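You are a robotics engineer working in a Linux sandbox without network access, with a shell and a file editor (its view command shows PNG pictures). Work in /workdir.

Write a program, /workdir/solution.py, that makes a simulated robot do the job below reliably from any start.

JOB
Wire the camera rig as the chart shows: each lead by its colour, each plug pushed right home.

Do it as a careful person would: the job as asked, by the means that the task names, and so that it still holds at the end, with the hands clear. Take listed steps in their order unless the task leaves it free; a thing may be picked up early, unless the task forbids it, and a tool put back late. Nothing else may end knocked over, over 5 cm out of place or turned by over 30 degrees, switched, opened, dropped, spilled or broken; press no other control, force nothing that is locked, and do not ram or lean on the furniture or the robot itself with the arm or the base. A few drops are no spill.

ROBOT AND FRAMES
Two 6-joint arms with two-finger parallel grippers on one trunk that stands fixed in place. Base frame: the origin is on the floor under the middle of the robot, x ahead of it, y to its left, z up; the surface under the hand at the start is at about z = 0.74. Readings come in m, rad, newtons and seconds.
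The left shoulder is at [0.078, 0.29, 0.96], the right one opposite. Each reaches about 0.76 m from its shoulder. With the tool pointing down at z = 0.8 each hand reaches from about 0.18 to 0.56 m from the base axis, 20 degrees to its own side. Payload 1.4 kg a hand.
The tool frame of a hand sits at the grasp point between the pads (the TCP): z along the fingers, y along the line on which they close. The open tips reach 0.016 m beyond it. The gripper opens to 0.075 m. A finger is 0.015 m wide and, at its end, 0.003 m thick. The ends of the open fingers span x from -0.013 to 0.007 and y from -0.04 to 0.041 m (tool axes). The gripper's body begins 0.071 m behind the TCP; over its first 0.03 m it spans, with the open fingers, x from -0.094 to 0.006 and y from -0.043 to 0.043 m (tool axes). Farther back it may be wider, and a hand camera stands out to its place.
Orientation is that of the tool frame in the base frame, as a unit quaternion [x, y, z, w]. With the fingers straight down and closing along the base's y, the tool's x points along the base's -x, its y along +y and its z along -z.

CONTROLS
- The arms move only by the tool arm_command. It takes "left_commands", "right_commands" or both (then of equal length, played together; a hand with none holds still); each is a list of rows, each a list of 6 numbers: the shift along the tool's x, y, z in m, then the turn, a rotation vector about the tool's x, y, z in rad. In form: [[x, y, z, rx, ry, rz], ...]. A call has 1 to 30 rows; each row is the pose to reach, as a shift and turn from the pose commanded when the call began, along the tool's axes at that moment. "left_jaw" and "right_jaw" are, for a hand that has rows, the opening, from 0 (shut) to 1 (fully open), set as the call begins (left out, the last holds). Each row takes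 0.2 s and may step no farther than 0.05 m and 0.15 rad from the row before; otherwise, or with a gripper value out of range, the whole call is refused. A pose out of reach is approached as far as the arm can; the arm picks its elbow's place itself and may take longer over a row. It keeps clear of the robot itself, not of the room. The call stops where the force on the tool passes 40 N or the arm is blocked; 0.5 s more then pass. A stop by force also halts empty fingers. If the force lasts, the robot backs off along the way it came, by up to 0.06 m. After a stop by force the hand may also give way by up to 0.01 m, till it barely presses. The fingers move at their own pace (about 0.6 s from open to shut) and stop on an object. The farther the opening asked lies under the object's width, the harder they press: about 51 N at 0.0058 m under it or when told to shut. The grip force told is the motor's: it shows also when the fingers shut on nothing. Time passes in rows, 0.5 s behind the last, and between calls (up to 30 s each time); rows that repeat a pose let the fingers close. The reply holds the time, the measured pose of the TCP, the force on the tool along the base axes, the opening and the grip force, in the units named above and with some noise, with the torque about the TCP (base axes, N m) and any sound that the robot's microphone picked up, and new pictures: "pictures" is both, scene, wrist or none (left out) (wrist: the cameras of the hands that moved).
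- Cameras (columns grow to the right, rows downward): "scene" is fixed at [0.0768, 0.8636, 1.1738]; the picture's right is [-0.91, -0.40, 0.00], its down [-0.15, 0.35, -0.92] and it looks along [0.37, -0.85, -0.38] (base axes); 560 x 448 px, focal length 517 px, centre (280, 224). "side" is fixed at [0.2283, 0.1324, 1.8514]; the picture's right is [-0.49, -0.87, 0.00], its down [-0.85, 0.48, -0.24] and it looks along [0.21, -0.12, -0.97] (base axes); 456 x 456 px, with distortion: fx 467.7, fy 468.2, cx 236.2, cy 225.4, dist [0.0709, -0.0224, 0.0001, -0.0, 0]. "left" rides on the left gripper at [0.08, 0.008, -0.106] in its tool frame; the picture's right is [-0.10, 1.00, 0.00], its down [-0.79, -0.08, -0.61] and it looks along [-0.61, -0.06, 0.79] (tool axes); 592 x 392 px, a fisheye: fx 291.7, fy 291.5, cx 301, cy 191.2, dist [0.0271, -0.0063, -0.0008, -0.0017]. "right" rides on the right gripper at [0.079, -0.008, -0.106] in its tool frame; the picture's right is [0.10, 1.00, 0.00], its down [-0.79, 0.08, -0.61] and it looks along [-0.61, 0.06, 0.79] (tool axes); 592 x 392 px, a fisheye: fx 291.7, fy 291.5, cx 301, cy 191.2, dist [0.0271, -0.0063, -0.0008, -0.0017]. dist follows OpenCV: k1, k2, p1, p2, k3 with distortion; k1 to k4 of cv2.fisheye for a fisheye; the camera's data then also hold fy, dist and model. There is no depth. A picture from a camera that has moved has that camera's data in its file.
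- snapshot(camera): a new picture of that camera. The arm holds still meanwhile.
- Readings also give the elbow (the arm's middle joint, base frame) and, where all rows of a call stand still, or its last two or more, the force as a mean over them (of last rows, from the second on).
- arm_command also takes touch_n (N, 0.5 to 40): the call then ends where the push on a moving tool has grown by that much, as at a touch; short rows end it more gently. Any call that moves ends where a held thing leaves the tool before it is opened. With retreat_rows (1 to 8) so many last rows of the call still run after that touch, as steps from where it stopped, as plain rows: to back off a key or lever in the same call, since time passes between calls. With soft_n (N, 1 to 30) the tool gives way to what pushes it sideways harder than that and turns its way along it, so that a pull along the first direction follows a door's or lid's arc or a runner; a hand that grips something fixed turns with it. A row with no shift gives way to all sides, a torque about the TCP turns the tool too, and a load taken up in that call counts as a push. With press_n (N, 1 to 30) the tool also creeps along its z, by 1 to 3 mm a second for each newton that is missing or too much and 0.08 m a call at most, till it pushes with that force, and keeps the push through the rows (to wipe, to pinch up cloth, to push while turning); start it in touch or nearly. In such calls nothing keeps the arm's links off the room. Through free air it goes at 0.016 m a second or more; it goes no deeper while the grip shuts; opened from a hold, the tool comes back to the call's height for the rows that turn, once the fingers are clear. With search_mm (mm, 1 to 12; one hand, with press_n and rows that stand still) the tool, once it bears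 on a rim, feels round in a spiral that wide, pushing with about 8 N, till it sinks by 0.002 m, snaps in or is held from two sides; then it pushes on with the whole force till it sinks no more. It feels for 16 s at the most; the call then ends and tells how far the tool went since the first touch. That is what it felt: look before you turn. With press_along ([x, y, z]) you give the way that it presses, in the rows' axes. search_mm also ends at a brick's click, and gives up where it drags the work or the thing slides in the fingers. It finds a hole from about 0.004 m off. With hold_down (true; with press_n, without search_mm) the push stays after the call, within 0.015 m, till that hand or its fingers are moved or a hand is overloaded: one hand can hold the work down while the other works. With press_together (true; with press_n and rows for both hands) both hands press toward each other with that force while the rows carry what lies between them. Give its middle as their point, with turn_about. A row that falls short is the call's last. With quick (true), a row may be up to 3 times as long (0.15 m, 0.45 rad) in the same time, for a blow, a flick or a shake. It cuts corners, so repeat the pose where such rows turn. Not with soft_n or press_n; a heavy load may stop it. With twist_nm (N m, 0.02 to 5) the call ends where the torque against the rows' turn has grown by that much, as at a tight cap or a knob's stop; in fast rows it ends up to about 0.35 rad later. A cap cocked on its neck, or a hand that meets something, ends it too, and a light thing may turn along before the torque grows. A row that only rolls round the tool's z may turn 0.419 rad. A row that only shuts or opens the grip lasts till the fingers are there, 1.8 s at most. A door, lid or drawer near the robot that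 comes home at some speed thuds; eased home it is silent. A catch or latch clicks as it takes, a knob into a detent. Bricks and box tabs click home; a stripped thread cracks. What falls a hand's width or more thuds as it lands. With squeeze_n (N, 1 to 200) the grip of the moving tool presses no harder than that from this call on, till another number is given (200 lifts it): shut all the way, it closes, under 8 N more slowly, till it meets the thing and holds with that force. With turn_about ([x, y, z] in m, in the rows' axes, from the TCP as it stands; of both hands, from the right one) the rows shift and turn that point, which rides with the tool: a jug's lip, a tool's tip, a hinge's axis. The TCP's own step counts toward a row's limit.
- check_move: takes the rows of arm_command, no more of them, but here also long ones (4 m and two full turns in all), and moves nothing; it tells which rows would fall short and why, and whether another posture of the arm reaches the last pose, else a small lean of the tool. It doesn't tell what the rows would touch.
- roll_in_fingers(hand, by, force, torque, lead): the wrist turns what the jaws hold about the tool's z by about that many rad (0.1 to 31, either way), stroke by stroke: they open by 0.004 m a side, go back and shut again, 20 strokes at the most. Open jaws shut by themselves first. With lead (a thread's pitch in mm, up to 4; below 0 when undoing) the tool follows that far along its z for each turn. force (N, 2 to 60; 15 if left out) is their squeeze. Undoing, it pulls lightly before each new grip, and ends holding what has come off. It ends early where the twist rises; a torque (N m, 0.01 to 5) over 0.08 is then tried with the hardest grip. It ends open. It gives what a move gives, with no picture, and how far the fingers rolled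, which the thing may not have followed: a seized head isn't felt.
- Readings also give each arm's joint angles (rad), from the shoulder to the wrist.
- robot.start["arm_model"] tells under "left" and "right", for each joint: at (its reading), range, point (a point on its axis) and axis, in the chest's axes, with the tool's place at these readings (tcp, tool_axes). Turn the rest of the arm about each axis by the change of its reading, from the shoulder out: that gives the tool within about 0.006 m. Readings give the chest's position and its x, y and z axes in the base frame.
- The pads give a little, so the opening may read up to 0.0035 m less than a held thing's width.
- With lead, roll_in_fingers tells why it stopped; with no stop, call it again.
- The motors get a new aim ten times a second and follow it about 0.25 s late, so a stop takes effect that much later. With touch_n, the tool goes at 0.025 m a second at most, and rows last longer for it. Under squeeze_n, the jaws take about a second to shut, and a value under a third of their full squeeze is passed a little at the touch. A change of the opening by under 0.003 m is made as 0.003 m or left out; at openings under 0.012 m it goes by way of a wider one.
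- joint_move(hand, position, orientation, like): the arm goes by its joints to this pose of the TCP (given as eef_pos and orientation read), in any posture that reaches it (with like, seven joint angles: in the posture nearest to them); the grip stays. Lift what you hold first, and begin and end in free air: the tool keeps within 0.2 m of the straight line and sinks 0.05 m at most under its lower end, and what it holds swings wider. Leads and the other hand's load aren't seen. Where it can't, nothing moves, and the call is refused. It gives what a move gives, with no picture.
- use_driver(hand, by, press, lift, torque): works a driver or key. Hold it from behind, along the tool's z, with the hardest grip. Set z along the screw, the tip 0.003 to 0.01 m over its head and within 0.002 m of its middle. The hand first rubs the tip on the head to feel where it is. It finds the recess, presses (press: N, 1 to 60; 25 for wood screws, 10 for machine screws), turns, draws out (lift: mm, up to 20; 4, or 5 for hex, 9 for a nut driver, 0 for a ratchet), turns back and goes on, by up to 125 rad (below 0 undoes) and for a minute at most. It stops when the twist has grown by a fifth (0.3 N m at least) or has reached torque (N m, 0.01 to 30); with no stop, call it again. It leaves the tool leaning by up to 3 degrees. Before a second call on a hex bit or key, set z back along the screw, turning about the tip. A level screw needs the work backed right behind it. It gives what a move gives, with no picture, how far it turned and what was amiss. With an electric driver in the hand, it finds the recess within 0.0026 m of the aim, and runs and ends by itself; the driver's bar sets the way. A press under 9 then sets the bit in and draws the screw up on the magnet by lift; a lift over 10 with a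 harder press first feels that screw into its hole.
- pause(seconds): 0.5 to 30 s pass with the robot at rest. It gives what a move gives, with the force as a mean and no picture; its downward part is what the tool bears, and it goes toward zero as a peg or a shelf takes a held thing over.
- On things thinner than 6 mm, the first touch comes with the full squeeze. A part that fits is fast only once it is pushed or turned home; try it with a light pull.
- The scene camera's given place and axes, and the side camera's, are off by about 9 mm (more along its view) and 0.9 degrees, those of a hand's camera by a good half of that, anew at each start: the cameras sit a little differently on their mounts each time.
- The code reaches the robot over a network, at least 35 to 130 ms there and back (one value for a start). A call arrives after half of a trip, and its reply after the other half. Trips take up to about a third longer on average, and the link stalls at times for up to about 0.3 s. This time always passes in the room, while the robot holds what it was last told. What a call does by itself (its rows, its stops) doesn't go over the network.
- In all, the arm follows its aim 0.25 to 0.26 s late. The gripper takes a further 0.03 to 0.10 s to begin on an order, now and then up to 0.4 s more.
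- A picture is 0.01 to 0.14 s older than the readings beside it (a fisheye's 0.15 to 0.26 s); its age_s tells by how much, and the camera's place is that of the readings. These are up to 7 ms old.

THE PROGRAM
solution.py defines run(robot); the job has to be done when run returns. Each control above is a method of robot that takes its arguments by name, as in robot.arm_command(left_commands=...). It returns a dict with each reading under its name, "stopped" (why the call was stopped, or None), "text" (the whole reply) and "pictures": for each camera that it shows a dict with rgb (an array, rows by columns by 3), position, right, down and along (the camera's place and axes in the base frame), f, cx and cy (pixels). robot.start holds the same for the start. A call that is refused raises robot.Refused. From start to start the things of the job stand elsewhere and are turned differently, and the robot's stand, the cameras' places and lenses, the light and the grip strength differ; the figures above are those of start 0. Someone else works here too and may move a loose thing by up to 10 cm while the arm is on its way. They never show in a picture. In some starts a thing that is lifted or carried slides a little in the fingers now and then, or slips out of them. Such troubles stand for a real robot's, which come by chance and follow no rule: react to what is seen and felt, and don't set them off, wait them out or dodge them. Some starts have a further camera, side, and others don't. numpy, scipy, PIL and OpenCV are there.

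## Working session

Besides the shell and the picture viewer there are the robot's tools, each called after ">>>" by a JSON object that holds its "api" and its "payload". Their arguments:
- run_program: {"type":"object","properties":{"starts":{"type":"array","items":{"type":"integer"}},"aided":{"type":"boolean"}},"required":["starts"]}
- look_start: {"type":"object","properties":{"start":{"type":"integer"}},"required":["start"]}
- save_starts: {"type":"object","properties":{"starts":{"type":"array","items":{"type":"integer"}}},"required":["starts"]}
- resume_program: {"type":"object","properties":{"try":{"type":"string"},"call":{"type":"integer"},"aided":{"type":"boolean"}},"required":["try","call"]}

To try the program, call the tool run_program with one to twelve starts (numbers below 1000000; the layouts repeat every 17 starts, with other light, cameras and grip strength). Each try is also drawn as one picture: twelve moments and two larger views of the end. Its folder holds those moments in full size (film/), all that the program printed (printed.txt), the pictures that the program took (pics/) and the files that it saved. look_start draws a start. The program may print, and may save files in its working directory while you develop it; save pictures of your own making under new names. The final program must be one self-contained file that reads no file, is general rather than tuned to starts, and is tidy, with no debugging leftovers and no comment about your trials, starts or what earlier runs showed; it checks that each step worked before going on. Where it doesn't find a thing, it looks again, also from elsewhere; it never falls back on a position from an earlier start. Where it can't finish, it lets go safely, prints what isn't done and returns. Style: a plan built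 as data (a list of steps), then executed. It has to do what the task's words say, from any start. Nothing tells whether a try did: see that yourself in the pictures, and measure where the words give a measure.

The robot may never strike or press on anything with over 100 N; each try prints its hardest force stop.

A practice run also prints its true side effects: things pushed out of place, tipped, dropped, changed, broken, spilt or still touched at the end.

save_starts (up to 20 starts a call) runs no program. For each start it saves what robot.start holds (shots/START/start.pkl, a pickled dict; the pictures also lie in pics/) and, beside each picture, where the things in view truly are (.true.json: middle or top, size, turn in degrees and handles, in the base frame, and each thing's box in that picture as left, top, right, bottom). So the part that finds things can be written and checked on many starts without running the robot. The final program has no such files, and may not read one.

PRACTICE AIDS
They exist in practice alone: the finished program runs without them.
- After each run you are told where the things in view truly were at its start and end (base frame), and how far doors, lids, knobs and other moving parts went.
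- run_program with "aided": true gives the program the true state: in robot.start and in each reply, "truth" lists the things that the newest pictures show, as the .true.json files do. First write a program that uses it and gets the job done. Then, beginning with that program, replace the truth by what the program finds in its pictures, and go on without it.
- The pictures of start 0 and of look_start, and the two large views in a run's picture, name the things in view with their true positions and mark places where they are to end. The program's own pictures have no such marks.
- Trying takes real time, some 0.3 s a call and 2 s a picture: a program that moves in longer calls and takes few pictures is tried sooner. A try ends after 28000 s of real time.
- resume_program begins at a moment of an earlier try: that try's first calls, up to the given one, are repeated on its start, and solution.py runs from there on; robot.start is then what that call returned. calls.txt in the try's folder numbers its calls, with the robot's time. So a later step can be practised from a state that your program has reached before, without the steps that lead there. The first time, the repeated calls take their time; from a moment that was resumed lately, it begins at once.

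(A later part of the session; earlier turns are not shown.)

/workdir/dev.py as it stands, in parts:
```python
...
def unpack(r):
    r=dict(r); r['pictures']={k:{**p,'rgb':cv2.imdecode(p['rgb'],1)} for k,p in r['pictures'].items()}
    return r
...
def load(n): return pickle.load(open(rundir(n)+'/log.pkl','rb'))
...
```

View /workdir/v/a.png

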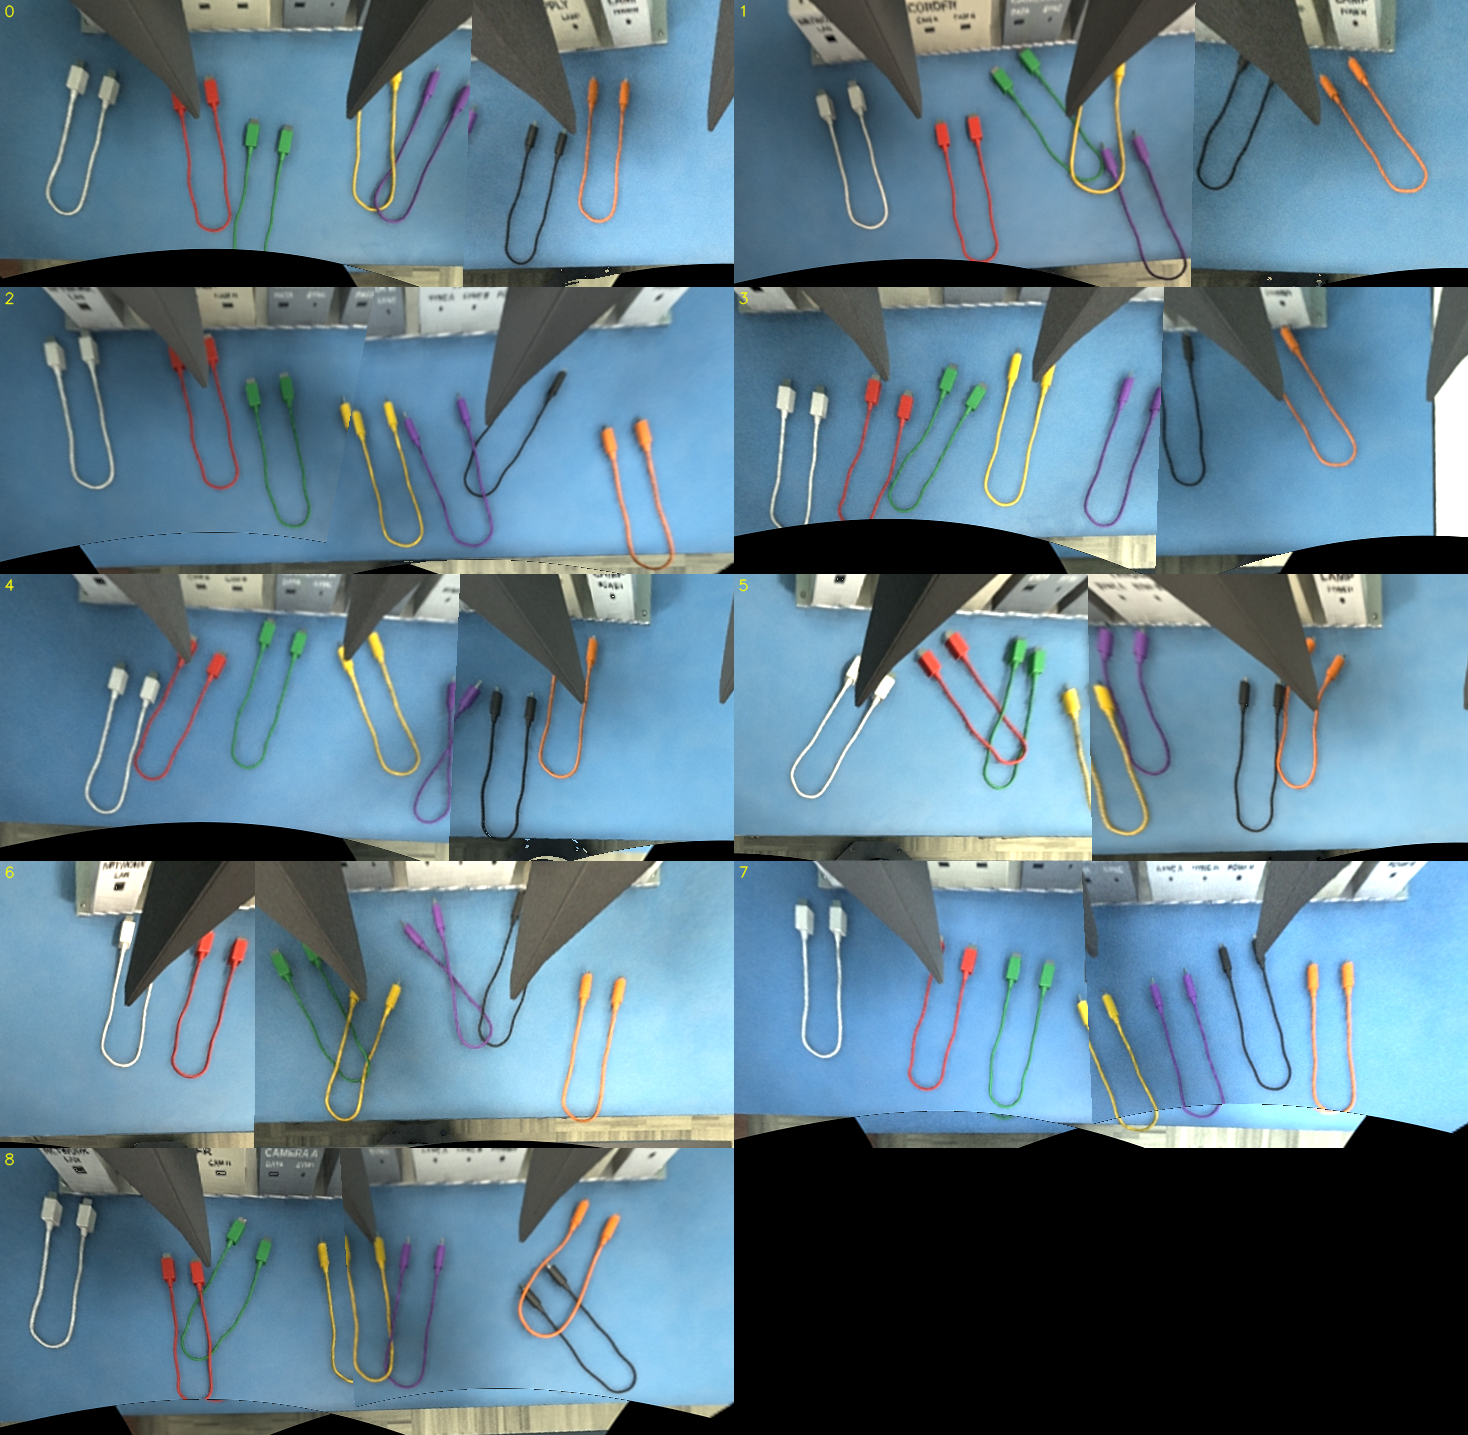

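View /workdir/v/b.png

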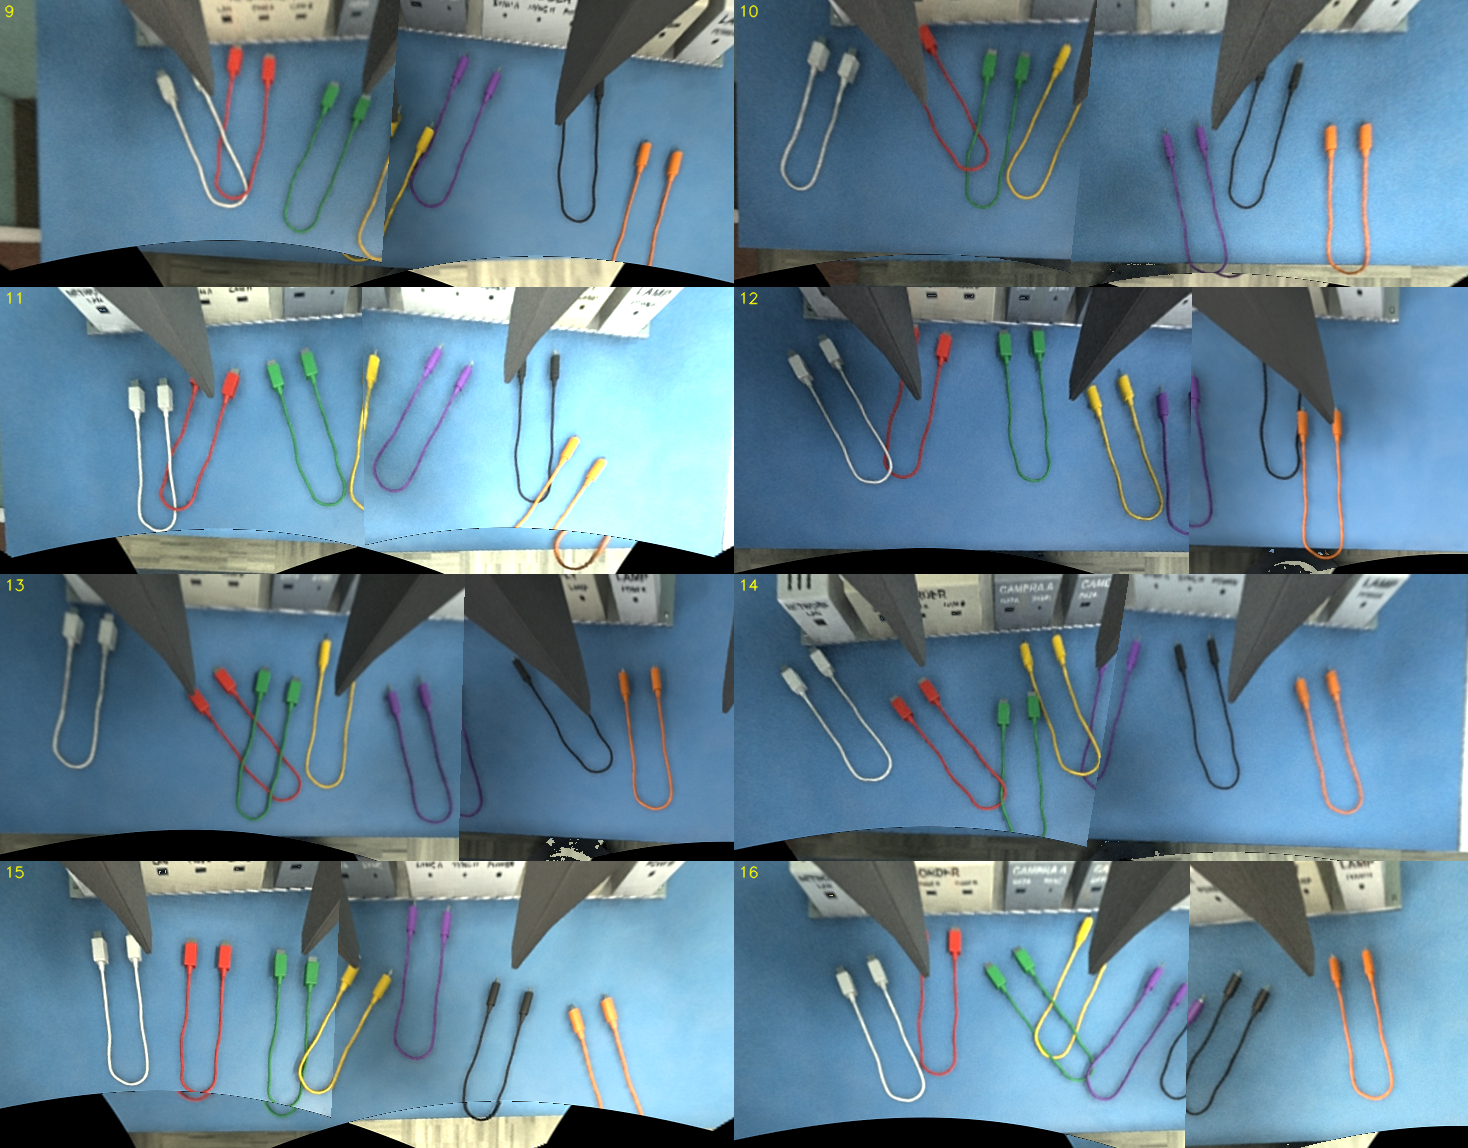

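```bash
cd /workdir && for d in runs/006_start0 runs/006_start1 runs/007_start0 runs/007_start1; do echo $d; stat -c '%w %y %n' $d $d/* | cut -c12-19,47-55,72-; done; sed -n 150,330p runs/017_start0/printed.txt | cut -c1-200 | grep -v " pick " | tail -75
```

```text
runs/006_start0
22:11:28 22:56:25 runs/006_start0
22:11:45 00:00:00 runs/006_start0/calls.txt
22:11:45 22:11:45 runs/006_start0/film
22:11:45 00:00:00 runs/006_start0/film.png
22:11:28 22:11:40 runs/006_start0/pics
22:11:28 22:11:40 runs/006_start0/printed.txt
22:11:28 22:11:28 runs/006_start0/solution.py
runs/006_start1
22:11:27 22:56:25 runs/006_start1
22:11:44 00:00:00 runs/006_start1/calls.txt
22:11:44 22:11:44 runs/006_start1/film
22:11:44 00:00:00 runs/006_start1/film.png
22:11:28 22:11:39 runs/006_start1/pics
22:11:28 22:11:40 runs/006_start1/printed.txt
22:11:27 22:11:27 runs/006_start1/solution.py
runs/007_start0
22:12:11 22:56:25 runs/007_start0
22:16:14 00:00:00 runs/007_start0/calls.txt
22:16:14 22:16:14 runs/007_start0/film
22:16:14 00:00:00 runs/007_start0/film.png
22:12:12 22:16:01 runs/007_start0/pics
22:12:12 22:14:16 runs/007_start0/printed.txt
22:12:11 22:12:11 runs/007_start0/solution.py
runs/007_start1
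22:12:09 22:56:25 runs/007_start1
22:16:18 00:00:00 runs/007_start1/calls.txt
22:16:18 22:16:18 runs/007_start1/film
22:16:18 00:00:00 runs/007_start1/film.png
22:12:10 22:16:05 runs/007_start1/pics
22:12:10 22:14:18 runs/007_start1/printed.txt
22:12:09 22:12:09 runs/007_start1/solution.py
[143] width 0.0162 51.2
[144] grip 19 [-0.7 -0.7 -0.0  0.3  0.1 -0.1] change [-0.2  0.4 -0.3 -0.2 -4.2 -0.1] 0.98 0.0162 plug [-19.1 249.6  -3.1   0.2  -3.6   0.2] [([0.501, 0.248, 0.779], -90.0, 91)]
[145] peck 19 [-0.7  1.1 -0.1 -0.0  0.2  0.3] aside [0.0 0.0] raw [1.6 1.6 1.3] nose [-0.0  1.6  2.3] [-2.5  0.0  0.1] [([0.514, 0.247, 0.785], -90.0, 88)]
[146] peck 18 [-0.4 -0.6 -0.0  0.0  0.1 -0.1] aside [0.0 0.0] raw [ 0.6  0.8 -0.4] nose [-0.0  0.8 -0.0] [-3.0  0.6 -0.9] [([0.514, 0.246, 0.782], -90.0, 88)]
[147] push 9 21 [-1.2 -0.3 -0.1 -0.0  0.3 -0.0] nose [2.0 0.0 0.1] [-0.1 -0.5  0.2] [-8.4 -0.0 -1.9] [([0.516, 0.245, 0.782], -89.0, 88)]  None
[148] push 20 18 [ 0.6 -0.1 -0.4 -0.0 -0.1 -0.0] nose [ 3.3 -0.2  0.4] [-0.1 -0.7  0.2] [-2.9 -0.8 -4.1] [([0.518, 0.245, 0.782], -89.0, 88)]  None
   [149] !! arm_command ['heard: snap', 'stops so far: 1']
[149] push 26 19 [-0.1  0.3 -0.3 -0.0  0.1  0.0] nose [ 8.7 -0.6  1.9] [-0.2 -1.9  0.0] [-3.6 -0.7 -0.3] [([0.523, 0.245, 0.782], -89.0, 86)] snap None
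[153] note 16 [ 0.7  0.5  0.3  0.0 -0.4  0.1] fresh [('wh', -51.0, 444.0, -4, 0.8, 0.0), ('gr', -128.0, 81.0, -63, 0.78, 0.0), ('ye', -10.0, 13.0, 34, 0.77, 0.0)]
[153] ===== white RECORDER/LAN left [-50.8 443.8 -34.8   0.0   0.0  -4.5] sag [-1.7  9.3  0.9 -2.8 -0.7  4.1] drag [ 5.0 11.7  5.9  4.4  6.5  4.2]
[154] note 8 [-1.3 -0.7 -0.4 -0.5  0.4  0.1] fresh [('wh', -50.0, 444.0, -6, 0.84, 0.0), ('re', -71.0, 250.0, 18, 0.8, 0.0)]
[157] width 0.0159 51.1
[158] grip 14 [ 1.2 -1.1  1.1  0.4 -0.3 -0.4] change [ 0.2 -0.5  0.4  0.1 -1.2 -0.6] 0.62 0.0159 plug [-20.2 295.2  -2.5   0.8  -1.3  -0.9] [([0.504, 0.294, 0.779], -90.0, 90), ([0.525, 0.385, 0.78], 
[159] peck 17 [-0.4  1.4 -0.6 -0.1  0.1  0.4] aside [0.0 0.0] raw [ 0.7 -0.3  0.2] nose [ 0.0 -0.3  0.6] [-3.9 -0.5  0.4] [([0.514, 0.295, 0.782], -89.0, 89), ([0.525, 0.385, 0.78], -90.0, 92)]
[160] push 9 19 [-1.3  0.2 -1.2  0.1  0.4 -0.0] nose [ 4.2 -0.4  0.8] [-0.0 -1.0 -0.1] [-6.1  0.6 -4.2] [([0.519, 0.295, 0.781], -90.0, 90), ([0.525, 0.385, 0.78], -90.0, 92)]  None
   [161] !! arm_command ['heard: snap', 'stops so far: 1']
[161] push 20 14 [ 0.3  0.1  0.1  0.0 -0.1 -0.0] nose [10.6 -0.4  1.0] [ 0.1 -2.3 -0.2] [-4.3  0.4 -0.9] [([0.525, 0.295, 0.781], -90.0, 91), ([0.525, 0.385, 0.78], -90.0, 92)] snap None
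[165] note 6 [ 0.3 -0.3  1.0 -0.1 -0.3  0.1] fresh [('re', -71.0, 249.0, 19, 0.77, 0.0)]
[165] ===== red CAMERA A/DATA left [-71.0 249.2 -35.8   0.0   0.0  19.1] sag [-1.7  9.0  1.6 -3.1 -0.3  4.1] drag [ 5.0 11.6  6.0  4.8  6.8  4.1]
[166] note 17 [-0.7  0.5 -0.7  0.3  0.1 -0.3] fresh [('re', -71.0, 248.0, 19, 0.81, 0.04), ('ye', -10.0, 14.0, 35, 0.77, 0.0)]
CAMERA A/DATA: the plug is not under the hand
[171] note 19 [ 0.8  0.7 -0.6  0.0 -0.3  0.2] fresh [('gr', -127.0, 79.0, -67, 0.8, 0.0), ('ye', -10.0, 14.0, 33, 0.77, 0.0)]
[172] ===== orange SUPPLY/LAMP right [ -51.9 -323.3  -35.3    0.0    0.0  -10.0] sag [ -1.9  -5.2   5.2 -16.5   2.0  -1.8] drag [ 3.6 15.4 11.4  9.1  4.5  5.2]
[173] note 13 [-0.0  1.6  1.7  1.2 -0.2 -0.1] fresh [('or', -59.0, -373.0, -8, 0.89, 0.05), ('or', -52.0, -323.0, -8, 0.89, 0.01)]
[176] width 0.0114 51.1
[177] grip 18 [-0.2 -0.6 -0.4 -0.0  0.0 -0.0] change [ 0.2  0.5  0.4 -0.0 -2.4  0.4] 0.89 0.0114 plug [ -13.6 -312.5   -1.8   -0.2   -2.5   -0.1] []
[178] peck 19 [-0.4  0.5 -0.3  0.0  0.1  0.1] aside [0.0 0.0] raw [1.9 0.6 0.4] nose [0.0 0.4 1.4] [-3.9 -0.5  1.2] []
[179] push 9 23 [-1.3 -0.1 -1.0  0.0  0.3 -0.1] nose [1.6 0.4 1.6] [ 0.1 -0.1  0.0] [-6.8 -0.2 -3.5] []  None
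[180] push 20 19 [ 0.5  0.1  0.0 -0.1 -0.2  0.1] nose [3.7 0.4 1.6] [-0.1 -0.5  0.1] [-5.5 -0.0 -2.2] []  None
   [181] !! arm_command ['heard: snap', 'stops so far: 1']
[181] push 26 19 [ 0.1 -0.3 -0.2  0.0 -0.0 -0.1] nose [7.6 0.4 2.1] [-0.2 -1.2 -0.0] [-1.9  0.1 -4.1] [] snap None
[185] note 10 [ 0.6  0.1  0.5  0.1 -0.4 -0.1] fresh [('or', -47.0, -389.0, -21, 0.86, 0.0)]
[185] ===== orange LAMP/POWER right [ -47.0 -389.0  -35.3    0.0    0.0  -21.5] sag [ -1.6  -6.2   5.3 -19.9   1.8  -1.5] drag [ 4.1 13.5 10.7  7.4  4.6  5.4]
[186] note 11 [-0.1 -0.4 -0.6  0.2  0.1 -0.0] fresh [('or', -47.0, -389.0, -21, 0.84, 0.04)]
[189] width 0.0114 50.8
[190] grip 8 [-0.3 -1.7 -0.3  0.0 -0.0 -0.2] change [ 0.3 -0.4  0.5 -0.0 -2.2 -1.2] 0.93 0.0114 plug [ -14.5 -386.9   -1.5   -0.2   -2.4   -1.4] []
[191] peck 8 [-0.0  1.2  0.0 -0.0  0.1  0.2] aside [0.0 0.0] raw [ 1.6 -0.1  0.1] nose [ 0.0 -0.2  1.0] [-2.9 -0.4 -0.1] []
[192] push 9 12 [-0.5  0.1 -0.7  0.0  0.2 -0.1] nose [ 1.8 -0.0  1.1] [-0.1 -0.1 -0.4] [-7.6 -1.8 -4.2] []  None
[193] push 20 8 [-0.3  0.2 -0.2  0.0  0.1 -0.0] nose [ 4.6 -0.2  1.2] [-0.2 -0.9 -0.5] [-3.5 -0.1 -1.1] []  None
   [194] !! arm_command ['heard: snap', 'stops so far: 1']
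[194] push 26 8 [-0.3  0.1 -0.2  0.0  0.1  0.0] nose [ 8.6 -0.3  1.8] [-0.2 -1.9 -0.6] [-2.0  0.4 -1.9] [] snap None
[198] note 4 [0.0 0.0 0.0 0.0 0.0 0.0] fresh []
[199] ===== green CAMERA B/DATA left [-127.4   78.9  -35.8    0.0    0.0  -66.5] sag [-1.5  8.7  2.8 -3.7 -0.0  5.4] drag [ 4.8 10.7  7.3  6.3  6.8  3.2]
[200] note 7 [ 0.1  0.7 -0.5  0.4  0.0 -0.1] fresh [('gr', -126.0, 77.0, -66, 0.79, 0.0)]
[203] width 0.0159 50.6
[204] grip 27 [-2.5 -1.2 -1.3  0.2  0.2 -0.3] change [-0.1  0.2 -0.2  0.1  0.4 -0.1] 0.86 0.0159 plug [-19.4  18.0  -1.7  -0.0   0.8  -0.3] [([0.523, 0.195, 0.781], -90.0, 90), ([0.503, 0.016, 0.78], 
[205] peck 24 [ 0.1  1.2 -0.3 -0.0  0.2  0.1] aside [0.0 0.0] raw [0.0 0.8 0.1] nose [0.0 0.8 0.1] [-3.1 -0.4  1.5] [([0.523, 0.195, 0.781], -90.0, 90), ([0.515, 0.017, 0.782], -90.0, 88)]
[206] push 9 24 [-1.3 -0.9 -0.1 -0.2  0.2 -0.2] nose [1.3 0.4 0.4] [-0.3  0.4 -0.0] [-7.7 -0.0 -4.1] [([0.523, 0.195, 0.781], -90.0, 90), ([0.516, 0.016, 0.782], -90.0, 88)]  None
   [207] !! arm_command ['heard: snap', 'stops so far: 1']
[207] push 20 20 [ 0.8  1.0 -0.4  0.1 -0.0  0.2] nose [8.3 0.2 0.5] [-1.0 -1.0  0.4] [-4.0 -1.0 -0.5] [([0.523, 0.195, 0.781], -90.0, 90), ([0.523, 0.016, 0.781], -89.0, 89)] snap None
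[211] note 16 [ 0.9 -0.1  0.7 -0.1 -0.3  0.3] fresh [('re', -35.0, 197.0, -10, 0.56, 0.0)]
[211] ===== red CAMERA A/DATA left [-35.1 196.7 -35.8   0.0   0.0  -9.9] sag [-1.4 10.5  0.9 -4.2 -0.5  5.4] drag [ 4.1 12.0  9.5  4.0  6.4  3.1]
[212] note 9 [-0.1  0.0  0.9 -0.3  0.0  0.2] fresh [('re', -35.0, 197.0, -11, 0.89, 0.17), ('ye', -10.0, 14.0, 34, 0.79, 0.0)]
[215] width 0.0159 50.9
   [216] !! arm_command ['heard: pop', 'stops so far: 1']
[216] grip 24 [-0.8 -1.1 -0.8  0.2 -0.0 -0.2] change [ 0.0 -0.2  0.1  0.0 -2.1 -0.4] 0.66 0.0159 plug [-18.0 120.7  -3.3   0.0  -1.7  -0.5] [([0.522, 0.245, 0.779], -90.0, 95), ([0.503, 0.12, 0.779], 
[217] peck 19 [ 0.1  1.1 -0.1 -0.1  0.1  0.2] aside [0.0 0.0] raw [ 1.0  0.5 -0.5] nose [0.0 0.5 0.0] [-2.3  0.6 -0.6] [([0.522, 0.245, 0.779], -90.0, 95), ([0.514, 0.122, 0.782], -90.0, 88)]
[218] push 9 25 [-1.3 -0.1 -0.6 -0.1  0.3 -0.2] nose [2.3 0.1 0.1] [-0.3 -0.4  0.0] [-7.7  0.9 -0.6] [([0.522, 0.245, 0.779], -90.0, 95), ([0.516, 0.121, 0.782], -90.0, 88)]  None
   [219] !! arm_command ['heard: snap', 'stops so far: 1']
[219] push 20 15 [ 0.5  0.4 -0.2  0.1 -0.1  0.1] nose [ 8.8 -0.3  0.3] [-0.3 -1.6  0.2] [-5.2  0.1 -3.3] [([0.522, 0.245, 0.779], -90.0, 95), ([0.523, 0.121, 0.781], -90.0, 89)] snap None
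[223] note 10 [ 1.0  0.5  0.8 -0.1 -0.4  0.2] fresh [('ye', -42.0, -7.0, -148, 0.71, 0.0)]
[224] ===== yellow TRIGGER/SYNC A right [ -42.5   -6.7  -35.3   -0.0   -0.0 -148.0] sag [ -0.9  -6.4   3.2 -21.6   0.9  -0.6] drag [ 4.4 11.7  9.6  8.7  5.2  5.6]
[225] note 9 [-0.4 -3.1 -0.9 -0.9 -0.2  0.6] fresh []
TRIGGER/SYNC A: the plug is not where it was
[228] note 16 [ 0.4  1.5 -1.4 -0.3 -0.5 -0.3] fresh []
not done: ['TRIGGER/SYNC A']
```

```bash
cd /workdir && df -h . | tail -1; du -sh runs/017_start0/* ; ls runs/017_start0/pics | head -20; head -12 runs/017_start0/calls.txt | cut -c1-200; python - <<'E'
from dev import *
st,log=load(17)
n=0
for i,(m,k,r) in enumerate(log[:12]):
    print(i+1,m,list(r['pictures']), {a:b for a,b in r.items() if a not in('pictures','text','truth')}.keys() if i==3 else '')
r=unpack(log[3][2]); p=r['pictures']['right']; print({k:v for k,v in p.items() if k!='rgb'})
for f in sorted(glob.glob('runs/017_start0/pics/*right.png'))[:7]:
    print(f, abs(cv2.imread(f)[:,:,::-1].astype(int)-p['rgb']).max())
print(log[64][2]['text'])
E
free -m
```

```text
/dev/vda        252G  2.4G   79G   3% /
8.0K	runs/017_start0/calls.txt
2.4M	runs/017_start0/film
1.3M	runs/017_start0/film.png
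56M	runs/017_start0/log.pkl
54M	runs/017_start0/pics
40K	runs/017_start0/printed.txt
60K	runs/017_start0/solution.py
000_left.json
000_left.png
000_right.json
000_right.png
000_scene.json
000_scene.png
000_side.json
000_side.png
001_right.json
001_right.png
002_right.json
002_right.png
004_right.json
004_right.png
005_right.json
005_right.png
007_right.json
007_right.png
008_right.json
008_right.png
1 3.6 s arm_command
2 5.3 s arm_command
3 8.7 s arm_command
4 11.3 s arm_command
5 13.4 s arm_command
6 16.5 s arm_command
7 19.3 s arm_command
8 22.4 s arm_command
9 24.6 s arm_command
10 27.0 s arm_command
11 28.7 s arm_command
12 31.7 s arm_command
1 arm_command ['right'] 
2 arm_command ['right'] 
3 arm_command ['right'] 
4 arm_command ['right'] dict_keys(['stopped', 't', 'left_eef_pos', 'left_orientation', 'left_contact_force', 'left_mean force', 'left_ft_torque', 'left_gripper_width', 'left_grasp_force', 'left_joint angles', 'left_elbow', 'right_eef_pos', 'right_orientation', 'right_contact_force', 'right_mean force', 'right_ft_torque', 'right_gripper_width', 'right_grasp_force', 'right_joint angles', 'right_elbow', "right joints allow a turn about the tool's z of", 'chest position', 'chest axes'])
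5 arm_command ['right'] 
6 arm_command ['right'] 
7 arm_command ['right'] 
8 arm_command ['right'] 
9 arm_command [] 
10 arm_command ['left'] 
11 arm_command ['left'] 
12 arm_command ['left'] 
{'position': array([ 0.3, -0.1,  0.9]), 'right': array([-0.1,  1.0, -0.1]), 'down': array([0.4, 0.1, 0.9]), 'along': array([ 0.9,  0.1, -0.4]), 'f': 291.7, 'cx': 301.0, 'cy': 191.2, 'fy': 291.5, 'dist': array([ 0.0, -0.0, -0.0, -0.0]), 'model': 'fisheye', 'age_s': 0.22}
runs/017_start0/pics/000_right.png 249
runs/017_start0/pics/001_right.png 221
runs/017_start0/pics/002_right.png 200
runs/017_start0/pics/004_right.png 192
runs/017_start0/pics/005_right.png 0
runs/017_start0/pics/007_right.png 204
runs/017_start0/pics/008_right.png 217
t: 150.2
left_eef_pos: [0.3449, 0.4239, 0.9756]
left_orientation: [0.005, 0.993, 0.013, 0.116]
left_contact_force: [-0.2, 0.1, 0.1]
left_ft_torque: [0.02, -0.01, -0.04]
left_gripper_width: 0.0
left_grasp_force: 37.7
left_joint angles: [-0.391, 0.093, 0.0, 1.731, 1.093, 1.504, -0.394]
left_elbow: [0.1009, 0.3169, 1.223]
right_eef_pos: [0.5148, -0.2622, 0.7972]
right_orientation: [-0.001, 0.966, -0.012, 0.259]
right_contact_force: [0.5, 0.0, -5.2]
right_ft_torque: [-0.02, 0.18, -0.01]
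right_gripper_width: 0.0114
right_grasp_force: 50.8
right_joint angles: [0.101, 0.611, 0.0, 1.831, 0.18, 1.644, 0.08]
right_elbow: [0.2311, -0.283, 1.1762]
right joints allow a turn about the tool's z of: [1.92, -2.094]
chest position: [-0.0, -0.0, 0.9599]
chest axes: [[1.0, 0.0, -0.0001], [0.0, 1.0, 0.0], [0.0001, 0.0, 1.0]]
heard: snap
stops so far: 1
stopped in row 7 (right hand): the arm was blocked; the commanded pose is now the measured one
               total        used        free      shared  buff/cache   available
Mem:            3984         361        3510          13         333        3622
Swap:              0           0           0
```

```bash
cd /workdir && grep -l -i "check_move" runs/*/solution.py; grep -h -i -E "short|would|reach" runs/*/printed.txt | cut -c1-330 | awk '{k=$0; gsub(/[-0-9.]+/,"N",k); if(!(k in s)){s[k]=1; print}}' | head -20
```

```text
runs/016_start0/solution.py
27 0.34 0.2 every row is in reach
27 0.3 0.2 left hand would fall short: row 3 (row 3: the arm would meet the robot's body; short by 0.052 m and 0.0 rad; no clear posture reaches the last pose from here; it does with the tool turned by [-0.227, 0.0, -0.122] rad about the bas
27 0.26 0.2 left hand would fall short: row 3 (row 3: the arm would meet the robot's body; short by 0.063 m and 0.0 rad; no clear posture reaches the last pose from here; it does with the tool turned by [0.0, 0.524, 0.0] rad about the base ax
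27 0.22 0.2 left hand would fall short: row 3 (row 3: the arm would meet the robot's body; short by 0.086 m and 0.0 rad; no clear posture reaches the last pose from here)
27 0.26 0.3 left hand would fall short: row 2, 3 (row 2: the arm would meet the robot's body; short by 0.013 m and 0.0 rad; no clear posture reaches the last pose from here; it does with the tool turned by [0.0, 0.524, 0.0] rad about the base
27 0.3 0 left hand would fall short: row 3 (row 3: the arm would meet the robot's body; short by 0.054 m and 0.0 rad; another posture of the arm reaches the last pose)
10 0.26 0.2 left hand would fall short: row 3 (row 3: the arm would meet the robot's body; short by 0.027 m and 0.0 rad; no clear posture reaches the last pose from here; it does with the tool turned by [-0.175, 0.192, -0.035] rad about the b
{'stopped': None, 'every row is in reach': '', 'truth': [{'name': 'white lead', 'centre': [0.351, 0.457, 0.743], 'corners': [[0.431, 0.405, 0.747], [0.446, 0.453, 0.747], [0.292, 0.497, 0.742], [0.274, 0.46, 0.742]], 'top_z': 0.747}, {'name': 'white plug', 'centre': [0.471, 0.445, 0.747], 'size': [0.017, 0.014, 0.056], 'yaw': -1
```

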